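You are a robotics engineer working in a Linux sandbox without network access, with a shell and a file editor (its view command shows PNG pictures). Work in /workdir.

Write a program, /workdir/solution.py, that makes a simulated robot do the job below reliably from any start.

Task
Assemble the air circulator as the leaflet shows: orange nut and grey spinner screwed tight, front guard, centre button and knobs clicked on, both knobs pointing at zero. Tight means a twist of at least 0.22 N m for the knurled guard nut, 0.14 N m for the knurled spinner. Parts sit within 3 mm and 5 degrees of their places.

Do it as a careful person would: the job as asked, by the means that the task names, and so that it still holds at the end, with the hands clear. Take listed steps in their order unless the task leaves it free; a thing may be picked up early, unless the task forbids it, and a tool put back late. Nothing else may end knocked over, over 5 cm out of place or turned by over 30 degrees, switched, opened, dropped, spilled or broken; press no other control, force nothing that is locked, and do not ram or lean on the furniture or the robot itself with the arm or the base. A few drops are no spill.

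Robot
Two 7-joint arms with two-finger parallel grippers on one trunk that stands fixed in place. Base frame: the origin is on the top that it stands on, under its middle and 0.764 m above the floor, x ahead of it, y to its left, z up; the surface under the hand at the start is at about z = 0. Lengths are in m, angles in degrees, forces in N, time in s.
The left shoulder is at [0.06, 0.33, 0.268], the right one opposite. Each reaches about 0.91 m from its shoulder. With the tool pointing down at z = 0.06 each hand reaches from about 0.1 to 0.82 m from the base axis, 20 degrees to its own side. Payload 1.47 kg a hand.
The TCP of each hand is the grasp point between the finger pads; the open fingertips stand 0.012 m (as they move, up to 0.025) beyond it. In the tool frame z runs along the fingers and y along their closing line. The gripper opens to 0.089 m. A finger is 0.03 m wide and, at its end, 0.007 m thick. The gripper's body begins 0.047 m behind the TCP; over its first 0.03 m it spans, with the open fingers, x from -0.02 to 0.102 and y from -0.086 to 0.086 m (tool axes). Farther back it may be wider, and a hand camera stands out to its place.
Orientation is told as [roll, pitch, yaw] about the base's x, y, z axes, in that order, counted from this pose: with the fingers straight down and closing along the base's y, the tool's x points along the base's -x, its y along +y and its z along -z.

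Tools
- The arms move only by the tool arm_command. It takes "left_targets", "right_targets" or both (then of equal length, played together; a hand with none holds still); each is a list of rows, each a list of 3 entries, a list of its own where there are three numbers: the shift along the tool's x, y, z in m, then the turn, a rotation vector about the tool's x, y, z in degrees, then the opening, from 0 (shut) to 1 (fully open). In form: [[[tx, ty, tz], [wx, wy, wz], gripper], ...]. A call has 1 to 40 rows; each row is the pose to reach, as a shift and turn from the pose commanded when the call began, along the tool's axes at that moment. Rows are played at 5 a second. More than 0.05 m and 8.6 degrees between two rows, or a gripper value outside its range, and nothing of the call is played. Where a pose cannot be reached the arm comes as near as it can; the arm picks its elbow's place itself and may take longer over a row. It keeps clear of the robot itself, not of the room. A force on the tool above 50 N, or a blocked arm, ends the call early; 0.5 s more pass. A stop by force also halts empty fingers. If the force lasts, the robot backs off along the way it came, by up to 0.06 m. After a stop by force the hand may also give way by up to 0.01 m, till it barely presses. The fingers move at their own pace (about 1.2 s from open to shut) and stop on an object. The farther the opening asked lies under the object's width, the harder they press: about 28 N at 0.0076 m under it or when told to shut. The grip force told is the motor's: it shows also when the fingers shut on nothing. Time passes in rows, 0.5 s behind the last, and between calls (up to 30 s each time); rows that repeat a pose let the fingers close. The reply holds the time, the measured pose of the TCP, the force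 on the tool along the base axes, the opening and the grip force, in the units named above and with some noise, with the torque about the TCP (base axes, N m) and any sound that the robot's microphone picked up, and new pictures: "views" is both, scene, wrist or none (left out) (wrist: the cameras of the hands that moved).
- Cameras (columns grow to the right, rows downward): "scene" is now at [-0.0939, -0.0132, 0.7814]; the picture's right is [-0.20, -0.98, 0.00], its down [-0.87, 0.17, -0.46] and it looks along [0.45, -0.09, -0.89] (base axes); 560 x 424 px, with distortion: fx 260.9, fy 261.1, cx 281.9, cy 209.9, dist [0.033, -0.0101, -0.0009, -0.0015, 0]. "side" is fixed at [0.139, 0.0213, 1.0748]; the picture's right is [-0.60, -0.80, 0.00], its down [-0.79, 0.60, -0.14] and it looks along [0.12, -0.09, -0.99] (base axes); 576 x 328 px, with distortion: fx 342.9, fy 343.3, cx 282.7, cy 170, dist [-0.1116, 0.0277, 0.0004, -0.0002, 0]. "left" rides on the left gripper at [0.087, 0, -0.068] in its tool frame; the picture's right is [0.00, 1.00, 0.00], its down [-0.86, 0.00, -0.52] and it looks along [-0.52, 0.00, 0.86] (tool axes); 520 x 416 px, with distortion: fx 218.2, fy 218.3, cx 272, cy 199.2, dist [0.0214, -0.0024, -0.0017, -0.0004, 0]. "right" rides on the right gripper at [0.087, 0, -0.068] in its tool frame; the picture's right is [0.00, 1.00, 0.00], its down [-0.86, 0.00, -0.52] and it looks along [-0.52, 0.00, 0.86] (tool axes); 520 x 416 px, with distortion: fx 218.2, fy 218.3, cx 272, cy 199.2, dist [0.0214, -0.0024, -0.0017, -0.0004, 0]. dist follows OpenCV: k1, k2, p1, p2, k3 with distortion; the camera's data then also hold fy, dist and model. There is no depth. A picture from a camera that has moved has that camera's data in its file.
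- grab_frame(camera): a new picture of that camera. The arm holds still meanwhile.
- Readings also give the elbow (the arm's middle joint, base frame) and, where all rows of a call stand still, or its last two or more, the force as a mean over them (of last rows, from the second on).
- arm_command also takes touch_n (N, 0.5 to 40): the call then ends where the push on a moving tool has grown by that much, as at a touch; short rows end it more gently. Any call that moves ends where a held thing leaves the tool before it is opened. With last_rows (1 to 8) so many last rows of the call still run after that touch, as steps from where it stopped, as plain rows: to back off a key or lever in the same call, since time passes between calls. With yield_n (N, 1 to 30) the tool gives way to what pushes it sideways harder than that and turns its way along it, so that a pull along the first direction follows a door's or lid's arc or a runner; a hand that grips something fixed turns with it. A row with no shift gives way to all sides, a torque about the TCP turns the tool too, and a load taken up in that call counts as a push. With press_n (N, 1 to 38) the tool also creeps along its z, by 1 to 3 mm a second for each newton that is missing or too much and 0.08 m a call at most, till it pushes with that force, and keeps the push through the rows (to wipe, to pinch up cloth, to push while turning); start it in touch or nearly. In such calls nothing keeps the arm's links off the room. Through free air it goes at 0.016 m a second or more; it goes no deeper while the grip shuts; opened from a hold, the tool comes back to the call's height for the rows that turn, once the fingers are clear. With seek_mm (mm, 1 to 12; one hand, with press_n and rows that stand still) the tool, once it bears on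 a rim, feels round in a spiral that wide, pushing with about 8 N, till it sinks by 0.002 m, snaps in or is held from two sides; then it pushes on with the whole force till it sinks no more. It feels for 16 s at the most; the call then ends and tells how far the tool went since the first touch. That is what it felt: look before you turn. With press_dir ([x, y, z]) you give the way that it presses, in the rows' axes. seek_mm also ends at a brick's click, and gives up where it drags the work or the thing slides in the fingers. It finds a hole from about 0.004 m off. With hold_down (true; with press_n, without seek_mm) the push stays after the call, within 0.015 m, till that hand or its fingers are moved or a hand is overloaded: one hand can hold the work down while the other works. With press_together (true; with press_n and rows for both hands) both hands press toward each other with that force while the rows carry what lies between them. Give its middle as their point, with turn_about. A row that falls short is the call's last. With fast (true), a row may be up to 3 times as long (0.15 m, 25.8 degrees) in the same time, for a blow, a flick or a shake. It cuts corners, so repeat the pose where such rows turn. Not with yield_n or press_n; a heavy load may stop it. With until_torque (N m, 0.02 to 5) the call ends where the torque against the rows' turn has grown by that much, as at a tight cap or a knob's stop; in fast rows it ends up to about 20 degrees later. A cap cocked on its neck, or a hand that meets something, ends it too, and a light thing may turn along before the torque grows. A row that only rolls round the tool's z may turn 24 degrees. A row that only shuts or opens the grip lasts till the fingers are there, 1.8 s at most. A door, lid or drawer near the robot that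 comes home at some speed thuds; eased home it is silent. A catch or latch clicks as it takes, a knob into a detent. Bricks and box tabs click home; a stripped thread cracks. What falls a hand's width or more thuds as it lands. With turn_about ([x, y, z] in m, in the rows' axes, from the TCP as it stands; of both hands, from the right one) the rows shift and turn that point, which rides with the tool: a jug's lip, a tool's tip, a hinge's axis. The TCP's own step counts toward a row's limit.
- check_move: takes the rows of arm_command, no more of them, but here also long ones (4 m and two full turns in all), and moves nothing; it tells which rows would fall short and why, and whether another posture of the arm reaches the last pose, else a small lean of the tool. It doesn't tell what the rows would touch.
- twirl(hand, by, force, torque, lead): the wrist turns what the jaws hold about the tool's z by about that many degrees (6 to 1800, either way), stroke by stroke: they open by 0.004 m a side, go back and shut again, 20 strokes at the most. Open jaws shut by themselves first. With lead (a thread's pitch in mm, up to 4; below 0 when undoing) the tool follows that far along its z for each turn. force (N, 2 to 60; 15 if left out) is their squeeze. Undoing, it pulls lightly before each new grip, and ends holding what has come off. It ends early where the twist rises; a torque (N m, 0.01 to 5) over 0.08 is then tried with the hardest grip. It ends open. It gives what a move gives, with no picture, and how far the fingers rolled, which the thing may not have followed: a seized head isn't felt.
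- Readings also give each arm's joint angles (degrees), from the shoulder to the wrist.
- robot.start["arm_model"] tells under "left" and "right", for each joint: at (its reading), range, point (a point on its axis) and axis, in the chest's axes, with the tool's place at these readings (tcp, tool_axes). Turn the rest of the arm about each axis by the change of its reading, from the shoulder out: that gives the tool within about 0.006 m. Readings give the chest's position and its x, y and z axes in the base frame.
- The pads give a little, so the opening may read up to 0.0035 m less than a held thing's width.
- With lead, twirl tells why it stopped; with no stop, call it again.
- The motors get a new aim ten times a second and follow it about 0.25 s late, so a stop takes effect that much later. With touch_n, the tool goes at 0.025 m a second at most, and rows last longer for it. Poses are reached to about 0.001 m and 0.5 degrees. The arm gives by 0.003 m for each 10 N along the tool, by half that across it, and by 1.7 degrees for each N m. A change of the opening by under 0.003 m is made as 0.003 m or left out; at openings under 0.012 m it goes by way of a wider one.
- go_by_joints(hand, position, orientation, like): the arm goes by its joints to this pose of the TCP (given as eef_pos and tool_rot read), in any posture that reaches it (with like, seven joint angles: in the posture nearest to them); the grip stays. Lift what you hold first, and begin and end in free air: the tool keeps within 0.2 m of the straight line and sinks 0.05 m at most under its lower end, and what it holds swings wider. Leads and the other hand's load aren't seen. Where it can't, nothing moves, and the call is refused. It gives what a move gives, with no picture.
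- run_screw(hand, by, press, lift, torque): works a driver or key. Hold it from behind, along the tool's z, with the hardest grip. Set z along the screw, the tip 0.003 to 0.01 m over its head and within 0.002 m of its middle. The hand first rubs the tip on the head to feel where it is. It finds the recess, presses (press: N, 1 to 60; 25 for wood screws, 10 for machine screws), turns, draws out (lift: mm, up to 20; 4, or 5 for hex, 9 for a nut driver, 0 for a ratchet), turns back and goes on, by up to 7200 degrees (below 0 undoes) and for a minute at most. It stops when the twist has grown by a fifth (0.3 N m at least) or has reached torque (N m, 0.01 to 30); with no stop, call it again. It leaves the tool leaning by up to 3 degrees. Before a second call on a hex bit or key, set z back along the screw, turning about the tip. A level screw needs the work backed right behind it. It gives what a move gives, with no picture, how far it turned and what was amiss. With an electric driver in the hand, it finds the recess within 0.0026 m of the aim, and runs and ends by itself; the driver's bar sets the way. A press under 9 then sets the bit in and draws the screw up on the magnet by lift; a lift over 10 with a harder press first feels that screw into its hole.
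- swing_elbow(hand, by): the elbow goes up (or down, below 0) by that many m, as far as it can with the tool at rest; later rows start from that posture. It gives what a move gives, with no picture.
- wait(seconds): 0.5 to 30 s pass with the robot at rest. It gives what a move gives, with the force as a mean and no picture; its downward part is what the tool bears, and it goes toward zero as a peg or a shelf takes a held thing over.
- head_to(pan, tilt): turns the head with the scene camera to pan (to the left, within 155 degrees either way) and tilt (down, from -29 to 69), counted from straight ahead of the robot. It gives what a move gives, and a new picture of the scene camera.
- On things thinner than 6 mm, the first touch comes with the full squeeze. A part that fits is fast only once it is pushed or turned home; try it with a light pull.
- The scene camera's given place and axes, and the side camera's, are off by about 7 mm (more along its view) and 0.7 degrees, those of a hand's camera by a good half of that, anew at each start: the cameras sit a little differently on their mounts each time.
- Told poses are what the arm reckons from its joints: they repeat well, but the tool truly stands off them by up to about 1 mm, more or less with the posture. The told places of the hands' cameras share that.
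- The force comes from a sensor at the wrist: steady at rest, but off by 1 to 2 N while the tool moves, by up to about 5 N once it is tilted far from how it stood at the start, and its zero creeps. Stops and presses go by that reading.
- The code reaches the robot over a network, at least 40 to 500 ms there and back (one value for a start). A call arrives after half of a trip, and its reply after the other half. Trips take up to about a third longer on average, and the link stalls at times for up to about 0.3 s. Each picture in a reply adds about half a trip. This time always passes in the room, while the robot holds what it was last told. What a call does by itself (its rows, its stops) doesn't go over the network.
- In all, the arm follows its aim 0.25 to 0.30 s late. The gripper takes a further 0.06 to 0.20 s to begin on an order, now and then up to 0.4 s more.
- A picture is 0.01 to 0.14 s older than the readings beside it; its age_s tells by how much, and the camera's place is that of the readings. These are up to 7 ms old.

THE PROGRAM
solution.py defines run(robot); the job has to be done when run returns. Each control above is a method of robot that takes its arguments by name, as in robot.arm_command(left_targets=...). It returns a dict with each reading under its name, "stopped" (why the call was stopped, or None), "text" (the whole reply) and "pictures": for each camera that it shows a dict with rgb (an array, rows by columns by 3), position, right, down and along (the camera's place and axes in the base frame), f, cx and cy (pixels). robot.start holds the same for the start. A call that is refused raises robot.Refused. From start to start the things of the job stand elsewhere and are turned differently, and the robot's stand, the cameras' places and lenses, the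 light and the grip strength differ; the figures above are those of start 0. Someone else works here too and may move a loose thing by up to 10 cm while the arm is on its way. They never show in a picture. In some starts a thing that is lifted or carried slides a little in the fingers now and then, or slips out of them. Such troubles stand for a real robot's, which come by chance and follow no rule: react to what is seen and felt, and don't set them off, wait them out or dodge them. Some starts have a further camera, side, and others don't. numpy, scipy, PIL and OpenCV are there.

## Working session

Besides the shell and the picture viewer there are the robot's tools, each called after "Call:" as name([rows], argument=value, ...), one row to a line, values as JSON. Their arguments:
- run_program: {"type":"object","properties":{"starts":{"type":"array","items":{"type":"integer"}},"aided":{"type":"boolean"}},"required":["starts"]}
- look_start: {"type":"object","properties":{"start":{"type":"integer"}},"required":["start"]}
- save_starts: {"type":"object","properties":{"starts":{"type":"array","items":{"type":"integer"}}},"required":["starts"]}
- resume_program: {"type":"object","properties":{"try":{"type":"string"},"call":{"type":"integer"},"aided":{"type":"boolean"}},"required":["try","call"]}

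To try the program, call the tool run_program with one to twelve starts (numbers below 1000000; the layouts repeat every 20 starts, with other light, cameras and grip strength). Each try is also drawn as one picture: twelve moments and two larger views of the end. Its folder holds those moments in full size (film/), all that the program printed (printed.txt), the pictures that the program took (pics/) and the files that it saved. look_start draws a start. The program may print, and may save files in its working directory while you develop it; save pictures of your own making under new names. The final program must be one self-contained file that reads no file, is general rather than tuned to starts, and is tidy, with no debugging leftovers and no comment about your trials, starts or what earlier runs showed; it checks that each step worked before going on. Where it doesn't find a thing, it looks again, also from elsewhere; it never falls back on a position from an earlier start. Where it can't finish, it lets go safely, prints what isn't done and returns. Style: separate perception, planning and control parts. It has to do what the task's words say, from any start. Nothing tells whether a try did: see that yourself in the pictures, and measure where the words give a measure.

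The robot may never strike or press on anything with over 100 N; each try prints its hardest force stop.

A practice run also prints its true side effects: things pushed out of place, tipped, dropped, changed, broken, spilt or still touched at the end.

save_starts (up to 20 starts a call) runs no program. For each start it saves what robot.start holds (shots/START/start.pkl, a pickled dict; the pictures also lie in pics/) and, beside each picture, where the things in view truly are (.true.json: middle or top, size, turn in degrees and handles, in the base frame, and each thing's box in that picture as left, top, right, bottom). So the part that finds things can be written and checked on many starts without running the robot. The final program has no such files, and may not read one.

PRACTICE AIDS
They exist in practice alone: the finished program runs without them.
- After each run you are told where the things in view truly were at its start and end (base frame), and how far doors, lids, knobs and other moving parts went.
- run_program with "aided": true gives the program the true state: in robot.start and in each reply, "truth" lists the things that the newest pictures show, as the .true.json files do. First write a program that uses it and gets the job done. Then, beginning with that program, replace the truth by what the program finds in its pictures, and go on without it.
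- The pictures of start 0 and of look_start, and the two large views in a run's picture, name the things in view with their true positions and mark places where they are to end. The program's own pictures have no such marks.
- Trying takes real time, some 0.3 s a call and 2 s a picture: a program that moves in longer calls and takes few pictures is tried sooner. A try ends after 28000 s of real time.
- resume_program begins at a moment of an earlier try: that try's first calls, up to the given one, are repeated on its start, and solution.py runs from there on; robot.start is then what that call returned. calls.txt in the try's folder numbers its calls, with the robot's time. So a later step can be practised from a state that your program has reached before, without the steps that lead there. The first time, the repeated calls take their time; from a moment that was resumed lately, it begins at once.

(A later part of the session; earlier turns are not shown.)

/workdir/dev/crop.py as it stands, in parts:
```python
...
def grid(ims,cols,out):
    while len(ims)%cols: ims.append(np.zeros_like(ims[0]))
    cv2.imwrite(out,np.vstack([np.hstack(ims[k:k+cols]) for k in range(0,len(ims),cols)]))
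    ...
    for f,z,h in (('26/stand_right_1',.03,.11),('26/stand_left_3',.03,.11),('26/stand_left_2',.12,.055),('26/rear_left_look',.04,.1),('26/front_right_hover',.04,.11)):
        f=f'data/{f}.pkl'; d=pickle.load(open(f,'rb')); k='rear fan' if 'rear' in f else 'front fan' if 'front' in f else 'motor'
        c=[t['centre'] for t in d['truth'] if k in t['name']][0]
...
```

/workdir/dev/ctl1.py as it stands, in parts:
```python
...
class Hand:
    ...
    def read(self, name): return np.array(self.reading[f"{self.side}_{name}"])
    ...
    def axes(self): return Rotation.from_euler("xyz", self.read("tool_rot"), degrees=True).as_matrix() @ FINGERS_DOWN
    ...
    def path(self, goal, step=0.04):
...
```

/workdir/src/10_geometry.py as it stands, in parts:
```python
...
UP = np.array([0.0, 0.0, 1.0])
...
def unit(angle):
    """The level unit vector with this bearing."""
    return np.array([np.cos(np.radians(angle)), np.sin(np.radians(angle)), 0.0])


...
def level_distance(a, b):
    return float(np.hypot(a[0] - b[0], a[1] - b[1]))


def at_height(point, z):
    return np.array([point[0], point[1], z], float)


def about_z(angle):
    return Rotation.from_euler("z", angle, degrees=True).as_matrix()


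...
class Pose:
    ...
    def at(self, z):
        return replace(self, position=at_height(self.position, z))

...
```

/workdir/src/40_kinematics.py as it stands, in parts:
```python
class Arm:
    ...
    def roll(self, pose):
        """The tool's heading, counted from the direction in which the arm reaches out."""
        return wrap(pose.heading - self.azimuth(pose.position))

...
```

View /workdir/v/a.png

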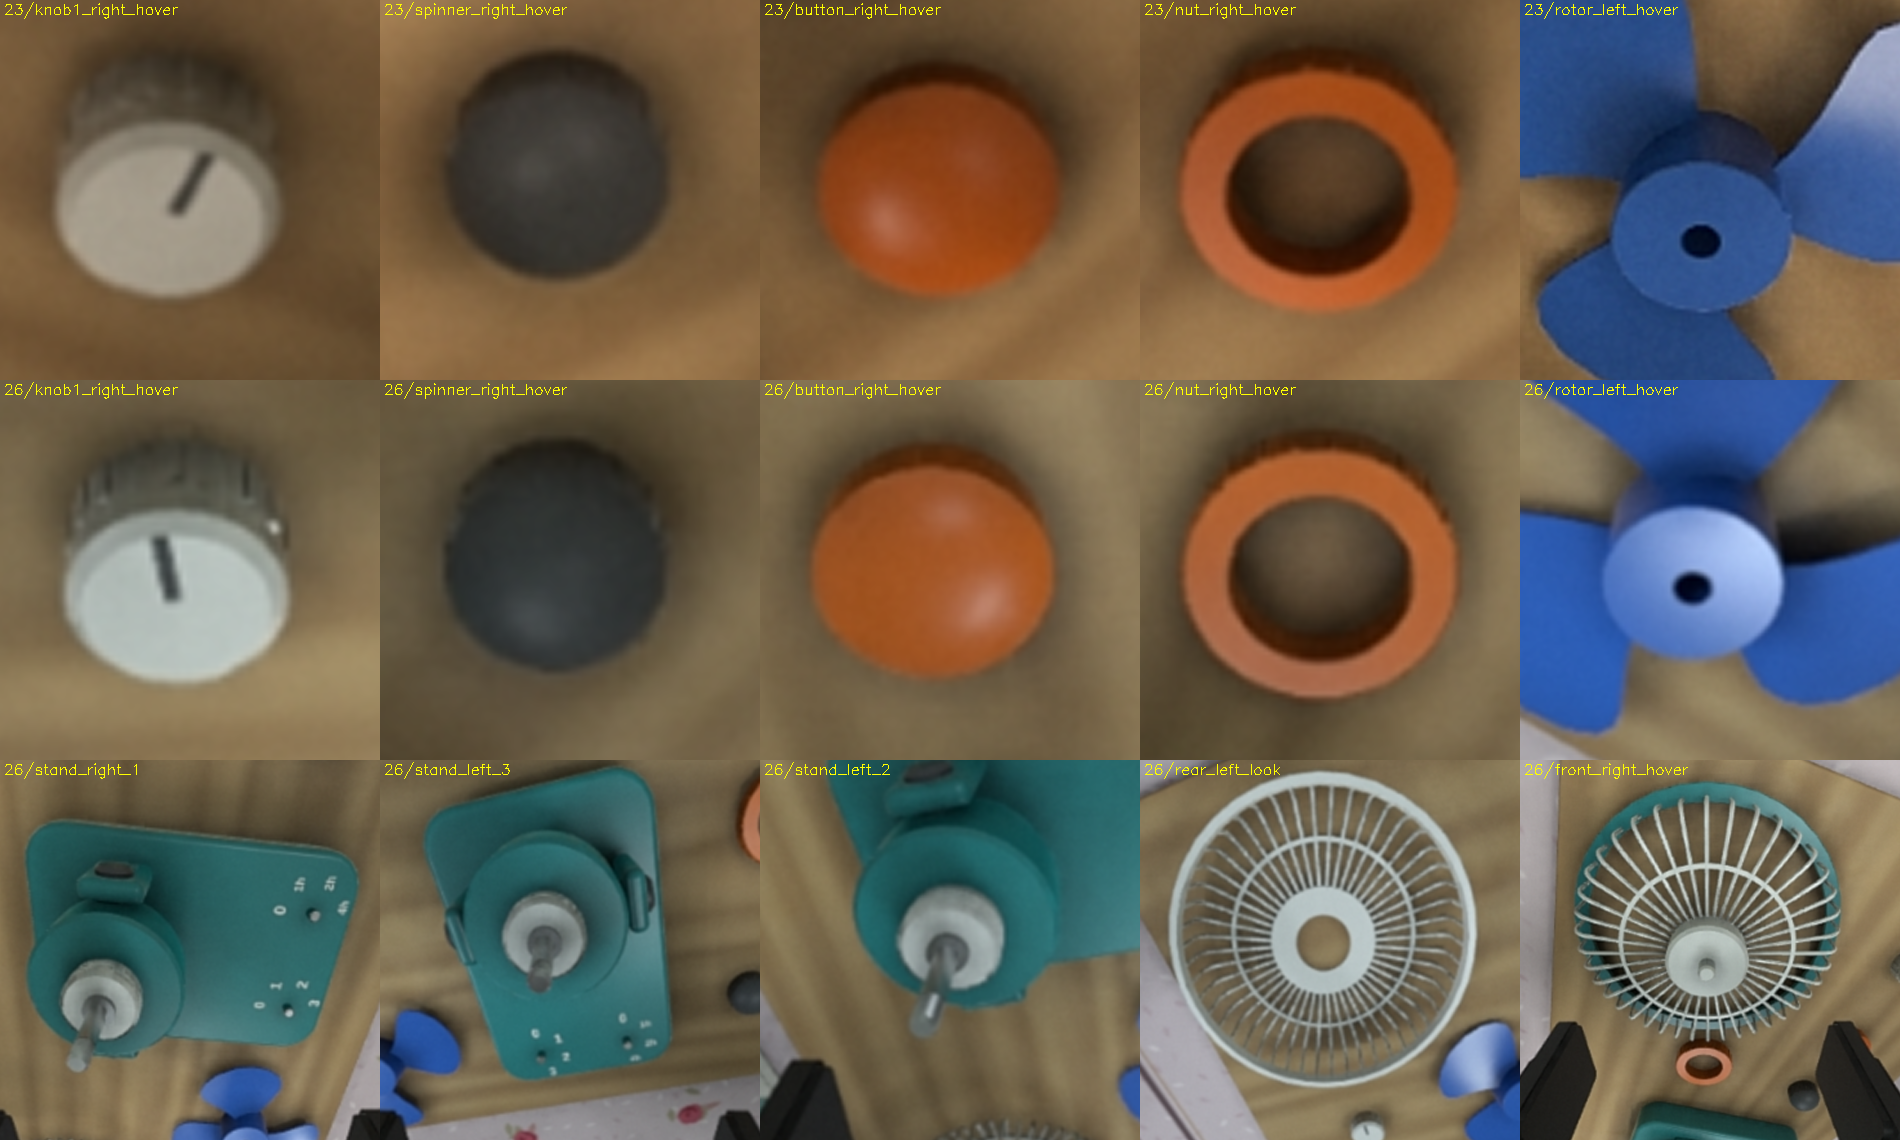

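```bash
cd /workdir && cat > src/15_gripper.py <<'E'


# The gripper, in the tool frame.

FULL_OPENING = 0.089


def fingertip(opening):
    """How far the fingertips stand beyond the TCP; they swing on an arc as they shut."""
    return 0.055 * np.sqrt(1.0 - ((opening / 2 - 0.009) / 0.055) ** 2) - 0.030


def gripper_blocks(opening):
    """Blocks that enclose the gripper, each as two end faces (z, x from, x to, y from, y to)."""
    inner, tip = opening / 2, fingertip(opening)
    blocks = [((-0.047, -0.022, 0.022, -0.046, 0.046), (-0.075, -0.038, 0.038, -0.050, 0.050)),
              ((-0.075, -0.038, 0.038, -0.050, 0.050), (-0.250, -0.045, 0.045, -0.050, 0.050)),
              ((-0.047, 0.030, 0.102, -0.015, 0.015), (-0.110, 0.030, 0.102, -0.020, 0.020))]
    for side in (-1, 1):
        faces = [(z, -half, half, side * inner, side * (inner + thick)) for z, half, thick in
                 ((tip, 0.015, 0.007), (tip - 0.030, 0.016, 0.013), (tip - 0.050, 0.017, 0.040),
                  (-0.060, 0.017, 0.042))]
        blocks += zip(faces, faces[1:])
    return blocks


def block_points(block, layers=2, across=2):
    faces = np.linspace(*block, layers)
    return np.array([(x, y, z) for z, x0, x1, y0, y1 in faces
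                     for x in np.linspace(x0, x1, across) for y in np.linspace(y0, y1, across)])
E
cat > src/30_view.py <<'E'


# ---------------------------------------------------------------------------------------------
# Perception
# ---------------------------------------------------------------------------------------------

def ramp(values, low, high):
    return np.clip((values - low) / (high - low), 0.0, 1.0)


class View:
    """A picture with its camera; colours are taken relative to the wood of the kit's board."""

    def __init__(self, picture, mount=np.zeros(6), wood=None):
        self.picture = picture
        self.rgb = picture["rgb"].astype(np.float32) + 1.0
        self.told_axes = Rotation.from_matrix(
            np.array([picture["right"], picture["down"], picture["along"]]).T).as_matrix()
        self.remount(mount)
        self.wood = self.wood_colour(wood)
        self.clear = np.ones(self.rgb.shape[:2], np.float32)
        self.maps = {}

    def remount(self, mount):
        """Corrects the told place of the camera by a shift and a turn along its own axes."""
        self.origin = np.array(self.picture["position"]) + self.told_axes @ mount[:3]
        self.axes = self.told_axes @ Rotation.from_rotvec(mount[3:]).as_matrix()

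    def wood_colour(self, known):
        pixels = cv2.blur(self.rgb, (3, 3))[::3, ::3].reshape(-1, 3)
        tint = np.log(pixels[:, [0, 2]] / pixels[:, [1]])
        woody = (np.abs(tint - (0.22, -0.45)) < (0.2, 0.22)).all(1) & (pixels[:, 1] > 40)
        if woody.mean() < 0.02:
            return np.array([130.0, 105.0, 70.0], np.float32) if known is None else known
        for _ in range(2):
            woody = (np.abs(tint - np.median(tint[woody], 0)) < 0.07).all(1) & (pixels[:, 1] > 40)
        return np.median(pixels[woody], 0)

    def hide(self, points):
        """Marks what lies behind the convex body with these corners as unseen."""
        corners = cv2.convexHull(self.project(points).round().astype(np.int32))
        cv2.fillConvexPoly(self.clear, corners, 0.0)
        cv2.polylines(self.clear, [corners], True, 0.0, 7)

    def project(self, points):
        local = (points - self.origin) @ self.axes
        depth = np.maximum(local[..., 2], 1e-3)
        x, y = np.clip(local[..., 0] / depth, -2, 2), np.clip(local[..., 1] / depth, -2, 2)
        k1, k2, p1, p2, k3 = self.picture["dist"]
        r2 = x * x + y * y
        scale = 1 + r2 * (k1 + r2 * (k2 + r2 * k3))
        column = x * scale + 2 * p1 * x * y + p2 * (r2 + 2 * x * x)
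        row = y * scale + p1 * (r2 + 2 * y * y) + 2 * p2 * x * y
        return np.stack([self.picture["f"] * column + self.picture["cx"],
                         self.picture["fy"] * row + self.picture["cy"]], -1)

    def pixel_size(self, point):
        return float((point - self.origin) @ self.axes[:, 2]) / self.picture["f"]

    def map(self, name):
        """A colour class (0 to 1), or a contrast that is linear in the colours."""
        if not self.maps:
            red, green, blue = np.moveaxis(cv2.GaussianBlur(self.rgb, (0, 0), 0.6) / self.wood, 2, 0)
            u, v, light = np.log(red / green) + 0.22, np.log(blue / green) - 0.33, np.log(green)
            grey = ramp(np.hypot(u, v), 0.24, 0.14)
            self.maps = {
                "wood": ramp(np.hypot(u - 0.22, v + 0.33), 0.24, 0.14),
                "teal": ramp(u, -0.15, -0.3) * ramp(v, 0.3, 0.18),
                "blue": ramp(v, 0.12, 0.25) * ramp(u, 0.1, 0.0),
                "orange": ramp(u + 0.3 * v, 0.2, 0.3) * ramp(v, -0.03, -0.12),
                "white": grey * ramp(light, -0.05, 0.2),
                "dark": grey * ramp(light, 0.15, -0.1),
                "red": red, "light": green, "pale": blue, "cool": blue - red, "warm": red - green,
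                "grey": blue / (red + 0.15),
            }
        return self.maps[name]

    def sample(self, image, pixels, outside=0.0):
        return ndimage.map_coordinates(image, [pixels[..., 1], pixels[..., 0]], order=1, cval=outside)
E
cat > src/32_fit.py <<'E'


@dataclass(frozen=True)
class Place:
    """Where a thing is: the middle of its foot, its bearing, and how well it was seen (0 to 1)."""
    position: np.ndarray
    yaw: float = 0.0
    quality: float = 0.0

    def to_base(self, points):
        return self.position + points @ about_z(self.yaw).T

    def moved(self, change):
        return replace(self, position=self.position + change[:3], yaw=self.yaw + change[3])


def contour(view, outline, place, count=60):
    """Points of the thing that lie on this outline in the picture, and their outward normals."""
    pixels = view.project(place.to_base(outline.points))
    hull = cv2.convexHull(pixels.astype(np.float32), returnPoints=False)[:, 0]
    loop = np.append(hull, hull[0])
    run = np.append(0.0, np.cumsum(np.linalg.norm(np.diff(pixels[loop], axis=0), axis=1)))
    count = int(np.clip(run[-1] / 2.5, 12, 2 * count))
    stops = np.linspace(0.0, run[-1], count, endpoint=False)
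    points = np.stack([np.interp(stops, run, axis) for axis in outline.points[loop].T], 1)
    pixels = view.project(place.to_base(points))
    along = np.roll(pixels, -1, 0) - np.roll(pixels, 1, 0)
    normals = along[:, ::-1] * (1, -1) / np.maximum(np.linalg.norm(along, axis=1, keepdims=True), 1e-9)
    return points, pixels, normals * np.sign(np.sum(normals * (pixels - pixels.mean(0))))


def trace(view, outline, place, reach):
    """Finds the edge near each point of an outline: the points, pixels, normals and the count looked at."""
    points, pixels, normals = contour(view, outline, place)
    offsets = np.arange(-reach - 2.0, reach + 2.01, 0.25)
    lines = pixels[:, None] + offsets[:, None] * normals[:, None]
    seen = view.sample(view.clear, lines).min(1) > 0.99
    profiles = outline.sense * view.sample(view.map(outline.channel), lines)
    fall = -4.0 * ndimage.gaussian_filter1d(profiles, 2.0, axis=1, order=1, mode="nearest")
    peaks = (fall > np.roll(fall, 1, 1)) & (fall >= np.roll(fall, -1, 1)) & (np.abs(offsets) <= reach)
    merit = np.where(peaks, fall, 0.0) * (1.0 - 0.5 * (offsets / reach) ** 2).clip(0.0)
    best = merit.argmax(1).clip(1, len(offsets) - 2)
    before, peak, after = (fall[np.arange(len(best)), best + k] for k in (-1, 0, 1))
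    shift = offsets[best] + 0.125 * (before - after) / np.minimum(before - 2 * peak + after, -1e-9)
    found = seen & (merit.max(1) > 0.0) & (peak > outline.contrast)
    return points[found], (pixels + shift[:, None] * normals)[found], normals[found], int(seen.sum())


def misses(view, place, edges):
    points, pixels, normals, _ = edges
    return np.sum(normals * (view.project(place.to_base(points)) - pixels), 1)


def pull_in(view, outlines, place, radius):
    """Shifts a place, by up to radius, to where the outlines lie best on edges of the picture."""
    step = max(view.pixel_size(place.position), radius / 20)
    ticks = np.arange(-radius, radius + step / 2, step)
    shifts = np.stack(np.meshgrid(ticks, ticks, [0.0]), -1).reshape(-1, 3)
    score = np.zeros(len(shifts))
    for outline in outlines:
        points, _, normals = contour(view, outline, place, 24)
        pixels = view.project(place.to_base(points) + shifts[:, None])
        image = view.map(outline.channel)
        fall = outline.sense * (view.sample(image, pixels - 1.2 * normals) - view.sample(image, pixels + 1.2 * normals))
        score += np.mean(np.tanh(fall / (6 * outline.contrast)) * view.sample(view.clear, pixels), 1)
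    return replace(place, position=place.position + shifts[score.argmax()])


def fit(views, outlines, place, slack=(0.02, 0.02, 0.0005, 0.01), mount=None):
    """Refines a place (x, y, z, yaw, each held by its slack) to the edges in these views.

    With a mount, the camera's place on the hand is refined too, and that array is changed.
    """
    free = np.array(list(slack) + ([] if mount is None else [0.004] * 3 + [0.007] * 3))
    state = np.zeros(len(free))

    def apply(state):
        if mount is not None:
            mount[:] = state[4:] * free[4:]
            for view in views:
                view.remount(mount)
        return place.moved(state[:4] * free[:4])

    def errors(state):
        moved = apply(state)
        return np.concatenate([misses(view, moved, edges) for view, edges in traced] + [0.5 * state])

    if mount is not None:
        state[4:] = mount / free[4:]
    for reach in (3.0, 2.0, 1.5) if mount is None else (9.0, 6.0, 3.0, 2.0, 1.5):
        moved = apply(state)
        traced = [(view, trace(view, outline, moved, reach)) for view in views for outline in outlines]
        state = least_squares(errors, state, loss="cauchy", f_scale=0.3 * reach, max_nfev=12).x
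    hits = np.sum(np.abs(errors(state)[:-len(state)]) < 0.8)
    looked = sum(edges[3] for _, edges in traced)
    return replace(apply(state), quality=float(hits / max(looked, 20)))
E
cat > dev/dims.py <<'E'
import pickle,glob,sys,time
for f in ('10_geometry','15_gripper'): exec(open(f'src/{f}.py').read())
@dataclass(frozen=True)
class Outline:
    points: np.ndarray
    channel: str
    contrast: float
    sense: float = 1.0
def rings(*rs): return np.array([r*unit(a)+z*UP for r,z in rs for a in range(0,360,5)])
def plate(x0,x1,h,c,z):
    return np.array([np.array([x,y,z])+c*unit(a0+a) for x,y,a0 in ((x1-c,h-c,0),(x0+c,h-c,90),(x0+c,c-h,180),(x1-c,c-h,270)) for a in range(0,91,10)])
for f in ('30_view','32_fit'): exec(open(f'src/{f}.py').read())
np.set_printoptions(precision=2,suppress=True,linewidth=200)
def load(f,mount=np.zeros(6)):
    d=pickle.load(open(f,'rb')); v=View(d,mount); v.d=d
    if d['hand']:
        for b in gripper_blocks(d['gap']):
            if b[0][1]<0 and b[1][0]>-0.1: v.hide(d['tcp']+block_points(b)@d['axes'].T)
    return v
def true(v,k): return sorted([t for t in v.d['truth'] if k in t['name']],key=lambda t:np.linalg.norm(t['centre']-v.d['tcp']))[0]
def stand_true(v):
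    t=true(v,'motor'); y=t['yaw']+90
    return Place(at_height(np.array(t['centre'])+0.0385*unit(y),0.009),y)
def show(v,outs,place,scale=3,pad=12):
    im=cv2.resize(np.ascontiguousarray((v.picture['rgb']*(0.5+0.5*v.clear[...,None])).astype(np.uint8)[:,:,::-1]),None,fx=scale,fy=scale,interpolation=cv2.INTER_CUBIC); allp=[]
    for o in outs:
        _,px,_=contour(v,o,place); allp.append(px); e=trace(v,o,place,1.5)
        for u in (px+.5)*scale-.5: cv2.circle(im,tuple(np.round(u).astype(int)),1,(0,0,255),-1)
        for u in (e[1]+.5)*scale-.5: cv2.circle(im,tuple(np.round(u).astype(int)),1,(0,255,0),-1)
    a=np.vstack(allp); c=(a.max(0)+a.min(0))/2*scale; h=((a.max(0)-a.min(0)).max()/2+pad)*scale
    s=380/(2*h); return cv2.warpAffine(im,np.array([[s,0,190-s*c[0]],[0,s,190-s*c[1]]]),(380,380))
def stand_outs(p):
    return [Outline(plate(p[0],p[1],p[2],p[3],p[4]),'cool',0.08),Outline(rings((p[5],p[6])),'red',0.08)]
if __name__=='__main__':
  p0=np.array([-0.132,0.055,0.064,0.02,0.024,0.0155,0.108])
  res=[]
  for s in sorted(glob.glob('data/*')):
    for h in ('left','right'):
        if s.endswith('36') and h=='left': continue
        vs=[load(f) for f in sorted(glob.glob(f'{s}/stand_{h}_*.pkl'))]
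        m=np.zeros(6); t0=time.time(); tr=stand_true(vs[0]); outs=stand_outs(p0)
        pl=fit(vs,outs,tr,(0.02,0.02,0.0002,10),m)
        # free dims
        p=p0.copy()
        for it in range(2):
            outs=stand_outs(p); E=[(v,k,trace(v,o,pl,1.5)) for v in vs for k,o in enumerate(outs)]
            def warp(pts,k,q):
                if k==1: return np.c_[pts[:,:2]*q[5]/p[5],np.full(len(pts),q[6])]
                core=np.c_[pts[:,0].clip(p[0]+p[3],p[1]-p[3]),pts[:,1].clip(p[3]-p[2],p[2]-p[3])]; d=(pts[:,:2]-core)/p[3]
                f=(core[:,0]-p[0]-p[3])/(p[1]-p[0]-2*p[3])
                return np.c_[q[0]+q[3]+f*(q[1]-q[0]-2*q[3])+d[:,0]*q[3],core[:,1]*(q[2]-q[3])/(p[2]-p[3])+d[:,1]*q[3],np.full(len(pts),q[4])]
            def err(x):
                for v in vs: v.remount(x[:6]*1e-3)
                P=pl.moved(np.r_[x[6:8]*1e-3,0,x[8]]); q=x[9:]*1e-3
                return np.concatenate([misses(v,P,(warp(e[0],k,q),)+e[1:]) for v,k,e in E]+[x[:3]/8,x[3:6]/14,[(x[-1]-108)*10]])
            r=least_squares(err,np.r_[m*1e3,0,0,0,p*1e3],loss='cauchy',f_scale=0.4); x=r.x; err(x); m=x[:6]*1e-3; p=x[9:]*1e-3; pl=pl.moved(np.r_[x[6:8]*1e-3,0,x[8]])
        print(s[5:],h[0],'q %.2f'%pl.quality,'m',m*1e3,'dims',p*1e3,'err',(pl.position-tr.position)[:2]*1e3,'%.1f'%(pl.yaw-tr.yaw),'med %.2f'%np.median(np.abs(r.fun)))
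        res.append(p)
  print(np.mean(res,0)*1e3,np.std(res,0)*1e3)
  sys.path.insert(0,'dev'); from crop import grid
  grid([show(v,stand_outs(p),pl) for v in vs[:5]],5,'v/a.png'); cv2.imwrite('v/b.png',(vs[1].picture['rgb'][:,:,::-1]*(0.5+0.5*vs[1].clear[...,None])).astype(np.uint8))
E
time python3 dev/dims.py
```

```text
20 l q 0.66 m [ 1.76 -0.3  -2.4   2.14  1.73 -0.62] dims [-131.21   54.92   64.04   23.18   26.18   16.02  108.  ] err [-1.45  0.72] -0.2 med 0.21
20 r q 0.59 m [-1.45 -0.17  3.73  9.2  -1.61  1.6 ] dims [-130.49   54.84   64.01   23.88   24.79   15.64  108.  ] err [-0.55 -0.44] -0.8 med 0.30
23 l q 0.68 m [ 0.33 -0.53 -0.99  4.22  0.98 -2.77] dims [-130.34   54.62   63.62   22.99   26.01   15.52  108.  ] err [ 0.36 -1.55] -0.1 med 0.24
23 r q 0.59 m [ 1.22  0.81  0.9  -5.02  4.6  -3.51] dims [-132.12   55.52   64.54   23.32   25.21   15.96  108.  ] err [0.11 1.06] -0.4 med 0.26
26 l q 0.70 m [ 1.24 -1.16 -5.55 -1.87  3.58  1.76] dims [-131.24   54.54   63.46   22.3    27.12   15.84  108.  ] err [-0.08  1.34] -0.7 med 0.16
26 r q 0.64 m [1.89 1.3  4.7  4.65 0.17 0.69] dims [-129.88   54.5    63.52   22.69   25.87   15.49  108.  ] err [-1.06 -0.97] -0.3 med 0.27
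28 l q 0.76 m [-0.42  3.61  6.06 -3.13 -0.23  0.21] dims [-131.28   54.86   63.84   22.58   26.17   15.75  108.  ] err [0.55 1.77] 0.5 med 0.21
28 r q 0.64 m [-0.71  3.75  3.17  7.03 -0.65 16.99] dims [-130.69   54.65   64.07   23.06   24.95   15.63  108.  ] err [-1.57 -1.37] -0.7 med 0.29
31 l q 0.63 m [-1.3  -3.62  0.75 -1.37  0.87  1.46] dims [-131.33   54.75   63.9    23.14   26.86   16.14  108.  ] err [-0.06 -0.79] 0.1 med 0.19
31 r q 0.62 m [-2.46 -2.65 -7.31 -4.11 -0.17  0.76] dims [-131.64   54.75   63.39   22.3    28.     15.83  108.  ] err [-1.03  0.41] 0.1 med 0.26
36 r q 0.68 m [ 1.58 -0.29 -1.28  1.16  7.17  0.66] dims [-130.93   55.05   63.7    22.91   26.49   16.24  108.  ] err [-1.15  0.59] -0.2 med 0.30
38 l q 0.69 m [-0.5  -0.57  0.54 -8.87 -0.28 -0.91] dims [-130.49   54.58   63.49   22.92   26.71   15.73  108.  ] err [ 0.3  -0.62] 0.6 med 0.19
38 r q 0.66 m [-1.05  1.66 -5.14  1.28  3.16  0.51] dims [-131.23   54.86   63.9    23.12   26.05   15.86  108.  ] err [ 0.76 -1.66] 0.1 med 0.21
42 l q 0.66 m [ 1.07  1.9  -1.13 -2.5   7.21 -0.65] dims [-131.22   54.45   63.39   22.44   27.63   16.24  108.  ] err [0.82 0.86] 0.7 med 0.20
42 r q 0.67 m [0.84 0.62 5.37 8.03 3.97 1.39] dims [-130.42   54.54   63.51   22.65   26.78   15.69  108.  ] err [-1.37 -0.03] 0.1 med 0.24
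50 l q 0.71 m [ 1.8   3.63  7.6   7.77 -4.65  0.88] dims [-131.03   54.74   63.77   22.98   25.96   15.59  108.  ] err [-0.73 -1.72] -0.7 med 0.23
50 r q 0.61 m [ 1.42  2.6   0.18  1.03  1.68 -1.04] dims [-130.54   54.49   64.04   23.27   25.06   15.67  108.  ] err [-1.75  0.77] -0.2 med 0.32
[-130.95   54.75   63.78   22.93   26.23   15.82  108.  ] [0.54 0.25 0.3  0.39 0.88 0.23 0.  ]
real	0m14.470s
user	0m22.810s
sys	0m0.446s
```

View /workdir/v/a.png

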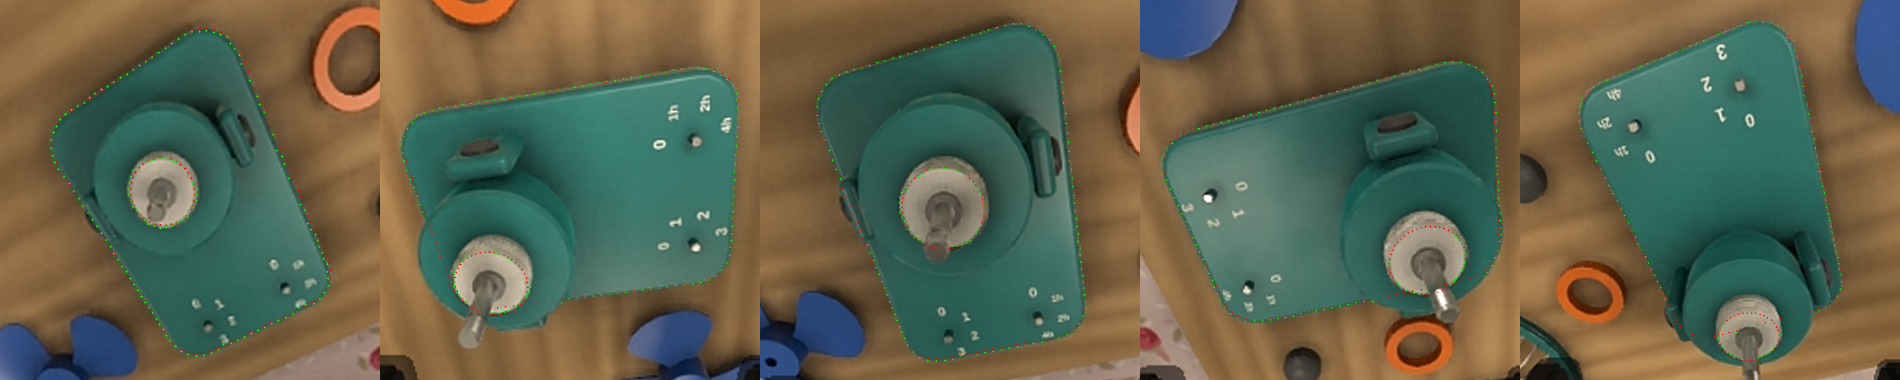

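View /workdir/v/b.png

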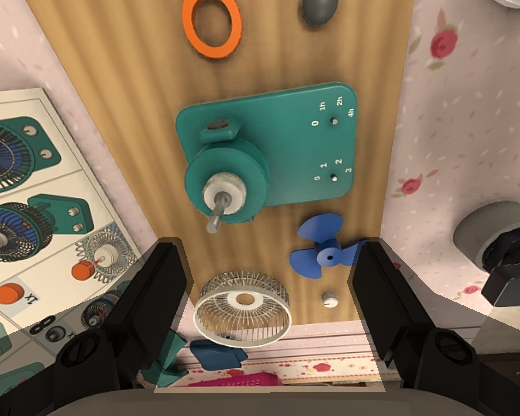

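```bash
cd /workdir && cat > dev/dims2.py <<'E'
__name__='x'; exec(open('dev/dims.py').read())
sets=[(s,h) for s in sorted(glob.glob('data/*')) for h in ('left','right') if not(s.endswith('36') and h=='left')]
VS={k:[load(f) for f in sorted(glob.glob(f'{k[0]}/stand_{k[1]}_*.pkl'))] for k in sets}
def base(z,*more): return np.vstack([plate(-0.1312,0.055,0.064,0.023,zz) for zz in (z,)+more])
boss=Outline(rings((0.016,0.1075),(0.0163,0.091)),'red',0.08)
var={'one':[Outline(base(0.025),'cool',0.08),boss],
 'two':[Outline(base(0.025,0.005),'cool',0.08),boss],
 'two12':[Outline(base(0.025,0.014),'cool',0.08),boss],
 'twogrey':[Outline(base(0.025,0.003),'grey',0.08),boss],
 'twored':[Outline(base(0.025,0.003),'red',0.05,-1),boss],
 'twowarm':[Outline(base(0.025,0.003),'warm',0.05,-1),boss],
 'warm':[Outline(base(0.025),'warm',0.05,-1),boss]}
CAL={}
for name,outs in var.items():
    Q=[];SC=[];MB=[]
    for k,vs in VS.items():
        m=np.zeros(6); pl=fit(vs,outs,stand_true(vs[0]),(0.02,0.02,0.0002,10),m); Q.append(pl.quality)
        SC+=[np.r_[(p.position-pl.position)*1e3,p.yaw-pl.yaw] for p in [fit([v],outs,pl,(0.02,0.02,0.002,10)) for v in vs]]
        MB.append([np.median(np.concatenate([misses(v,pl,trace(v,o,pl,1.5)) for v in vs])) for o in outs])
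        if name=='two12': CAL[k]=(m.copy(),pl)
    print(name,'q %.2f'%np.mean(Q),'scatter',np.std(SC,0),'bias',np.mean(MB,0))
pickle.dump({k:(m,pl.position,pl.yaw) for k,(m,pl) in CAL.items()},open('data_cal.pkl','wb'))
ims=[]
for z in (0.028,0.036):
  for y0 in (0.031,-0.031):
    acc=0;n=0; g=np.arange(-0.012,0.01201,0.0001); X,Y=np.meshgrid(-0.107-g,y0-g,indexing='ij'); P=np.stack([X,Y,0*X+z],-1)
    for k,vs in VS.items():
        m,pl=CAL[k]
        for v in vs[1:5]:
            v.remount(m); acc=acc+v.sample(v.map('red'),v.project(pl.to_base(P))); n+=1
    a=acc/n; w=(a-np.median(a)-0.05).clip(0)*(np.hypot(X+0.107,Y-y0)<0.006); print(z,y0,(w*X).sum()/w.sum(),(w*Y).sum()/w.sum(),a.max())
    ims.append((255*a/1.2).clip(0,255).astype(np.uint8))
cv2.imwrite('v/a.png',np.hstack(ims))
E
time python3 dev/dims2.py
```

```text
one q 0.78 scatter [0.25 0.32 0.54 0.12] bias [ 0.01 -0.1 ]
two q 0.79 scatter [0.2  0.24 0.33 0.09] bias [ 0.04 -0.1 ]
two12 q 0.81 scatter [0.18 0.19 0.37 0.09] bias [ 0.02 -0.09]
twogrey q 0.70 scatter [0.22 0.36 1.04 0.19] bias [ 0.12 -0.19]
twored q 0.62 scatter [0.44 0.5  0.98 0.34] bias [ 0.05 -0.09]
twowarm q 0.77 scatter [0.22 0.23 0.33 0.11] bias [ 0.06 -0.11]
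warm q 0.80 scatter [0.25 0.25 0.54 0.1 ] bias [ 0.03 -0.11]
0.028 0.031 -0.10997390431257414 0.03198791425315894 0.65586853
0.028 -0.031 -0.11016254046854743 -0.031758705834271914 0.8118228
0.036 0.031 -0.10711290132717917 0.031185670990420567 1.1404493
0.036 -0.031 -0.10704297589437685 -0.03110874783707094 1.0405666
real	1m0.412s
user	1m31.732s
sys	0m1.865s
```

```bash
cd /workdir && cat > dev/dims3.py <<'E'
__name__='x'; exec(open('dev/dims.py').read())
sys.path.insert(0,'dev'); from crop import grid
CAL=pickle.load(open('data_cal.pkl','rb'))
spec={
'knob':('knob',[('pale',0.15,1,[(13.3,15.5),(12,17)])]),
'knob ':('knob',[('cool',0.08,1,[(13.3,15.5),(12,17)])]),
'spinner':('spinner',[('cool',0.03,1,[(15,13),(11,18)])]),
'spinner ':('spinner',[('red',0.04,-1,[(15,2),(15,13),(11,18)])]),
'button':('button',[('warm',0.04,1,[(19,7),(14,12)])]),
'nut':('nut',[('warm',0.04,1,[(26,12)]),('warm',0.04,-1,[(17,12)])]),
'rotor':('rotor',[('pale',0.15,-1,[(4.5,26)]),('pale',0.08,1,[(20,26)])]),
'rear':('rear fan',[('pale',0.15,-1,[(17,3)]),('pale',0.15,1,[(33,3)]),('pale',0.15,1,[(83.5,46)])]),
'front':('front fan',[('pale',0.1,1,[(24,48)]),('warm',0.04,-1,[(88.5,2),(88.5,10)])]),
}
ims=[]
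for name,(key,sp) in spec.items():
    if len(sys.argv)>1 and name.strip() not in sys.argv[1:]: continue
    S=[]
    for f in sorted(glob.glob(f'data/*/{name.strip()}*_look.pkl')):
        s=f.rsplit('/',1)[0]; h=f.split('_')[-2]
        if (s,h) not in CAL: continue
        vs=[load(g,CAL[s,h][0]) for g in (f,f.replace('look','hover'))]
        t=[np.array(true(v,key)['centre']) for v in vs]
        if np.abs(t[0]-t[1]).max()>0.0015 or level_distance(t[1],vs[1].d['tcp'])>0.003: print('moved',f,t[0]*1e3,t[1]*1e3,vs[1].d['tcp']*1e3); continue
        st=stand_true(vs[0]) if any('motor' in t['name'] for t in vs[0].d['truth']) else None
        S.append((vs,Place(at_height(t[0],0.009)),f))
    sizes=[len(o[3]) for o in sp]; p0=np.concatenate([np.ravel(o[3]) for o in sp]).astype(float)
    def outs(p):
        r=[];i=0
        for o,n in zip(sp,sizes): r.append(Outline(rings(*(p[i:i+2*n].reshape(-1,2)*1e-3)),o[0],o[1],o[2])); i+=2*n
        return r
    p=p0.copy(); PL=[pull_in(vs[0],outs(p),pl,0.008) for vs,pl,_ in S]
    for it in range(3):
        O=outs(p); PL=[fit(vs,O,pl,(0.02,0.02,1e-5,1e-3)) for (vs,_,_),pl in zip(S,PL)]
        E=[(i,v,k,trace(v,o,PL[i],2.0)) for i,(vs,_,_) in enumerate(S) for v in vs for k,o in enumerate(O)]
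        n=len(S)
        def err(x):
            O=outs(x[2*n:]); R=[]
            for i,v,k,e in E:
                px=v.project(PL[i].position+np.r_[x[2*i:2*i+2],0]*1e-3+O[k].points); R.append((e[2]@px.T).max(1)-np.sum(e[2]*e[1],1))
            return np.concatenate(R+[(x[2*n:]-p0)*0.7])
        r=least_squares(err,np.r_[np.zeros(2*n),p],loss='cauchy',f_scale=0.5,max_nfev=8); p=r.x[2*n:]
    O=outs(p); F=[[fit([v],O,pl,(0.02,0.02,1e-5,1e-3)) for v in vs] for (vs,_,_),pl in zip(S,PL)]
    D=np.array([(b.position-a.position)@vs[1].d['axes'] for (a,b),(vs,_,_) in zip(F,S)])*1e3
    T=np.array([a.position-pl.position for (a,b),(_,pl,_) in zip(F,S)])*1e3
    print(name,len(S),'dims',p,'q',np.percentile([[a.quality,b.quality] for a,b in F],[0,50],axis=0).T.ravel(),'hover-look',D.mean(0)[:2],D.std(0)[:2],'truth',T.mean(0)[:2],T.std(0)[:2])
    ims+=[show(S[2][0][0],O,F[2][0],5),show(S[2][0][1],O,F[2][1],5)]
grid(ims,6,'v/a.png')
E
time python3 dev/dims3.py
```

```text
knob 17 dims [13.4804 16.2562 12.     17.    ] q [0.8966 1.     0.9024 0.9767] hover-look [-0.0583  0.3694] [0.3934 0.324 ] truth [-0.0114  0.5916] [0.8907 0.9662]
knob  17 dims [13.5033 16.2982 12.     17.    ] q [0.931  1.     0.9302 1.    ] hover-look [-0.0471  0.3542] [0.3918 0.2974] truth [-0.0073  0.566 ] [0.8934 0.9519]
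spinner 9 dims [14.6307 12.3281 11.0048 18.067 ] q [0.56   0.7419 0.575  0.7778] hover-look [ 0.273  -0.0048] [0.7853 0.5277] truth [-0.1951 -0.0998] [0.7813 0.8874]
spinner  9 dims [14.929   1.7268 15.0937 13.1848 11.     18.    ] q [0.9423 1.     0.8636 0.9583] hover-look [-0.0086  0.1529] [0.3144 0.3998] truth [-0.2906 -0.1727] [0.5883 0.9931]
button 9 dims [19.1221 11.0626 14.     12.    ] q [0.85   1.     0.6724 0.8036] hover-look [-0.016  -0.1926] [0.3711 0.4678] truth [-0.0165 -0.0498] [0.9352 0.7061]
nut 9 dims [25.9525 13.6669 16.7362 12.9119] q [0.9569 0.9915 0.7297 0.8534] hover-look [ 0.0523 -0.1602] [0.5555 0.4228] truth [-0.1144 -0.2767] [0.6086 0.8631]
rotor 9 dims [ 3.9033 27.7962 19.6518 27.769 ] q [0.8182 0.8955 0.7403 0.8816] hover-look [-0.0404  0.1947] [0.3895 0.2732] truth [3.1188 3.7048] [1.0663 1.1115]
rear 8 dims [17.4764  4.3237 33.6587  4.2732 82.7682 47.2213] q [0.9615 1.     0.9722 0.996 ] hover-look [-0.1053  0.0847] [0.1882 0.2513] truth [0.2456 0.4811] [0.8306 1.1987]
moved data/23/front_right_look.pkl [ 399. -240.   38.] [ 357. -233.   38.] [ 399.2 -239.9  130.5]
front 8 dims [23.844  48.4332 87.7447  2.0028 87.7459 12.2062] q [0.875  0.9024 0.8667 0.8898] hover-look [-0.1463  0.0626] [0.3862 0.2469] truth [-0.1935  0.0166] [0.9809 0.906 ]
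real	0m27.959s
user	0m34.066s
sys	0m1.213s
```

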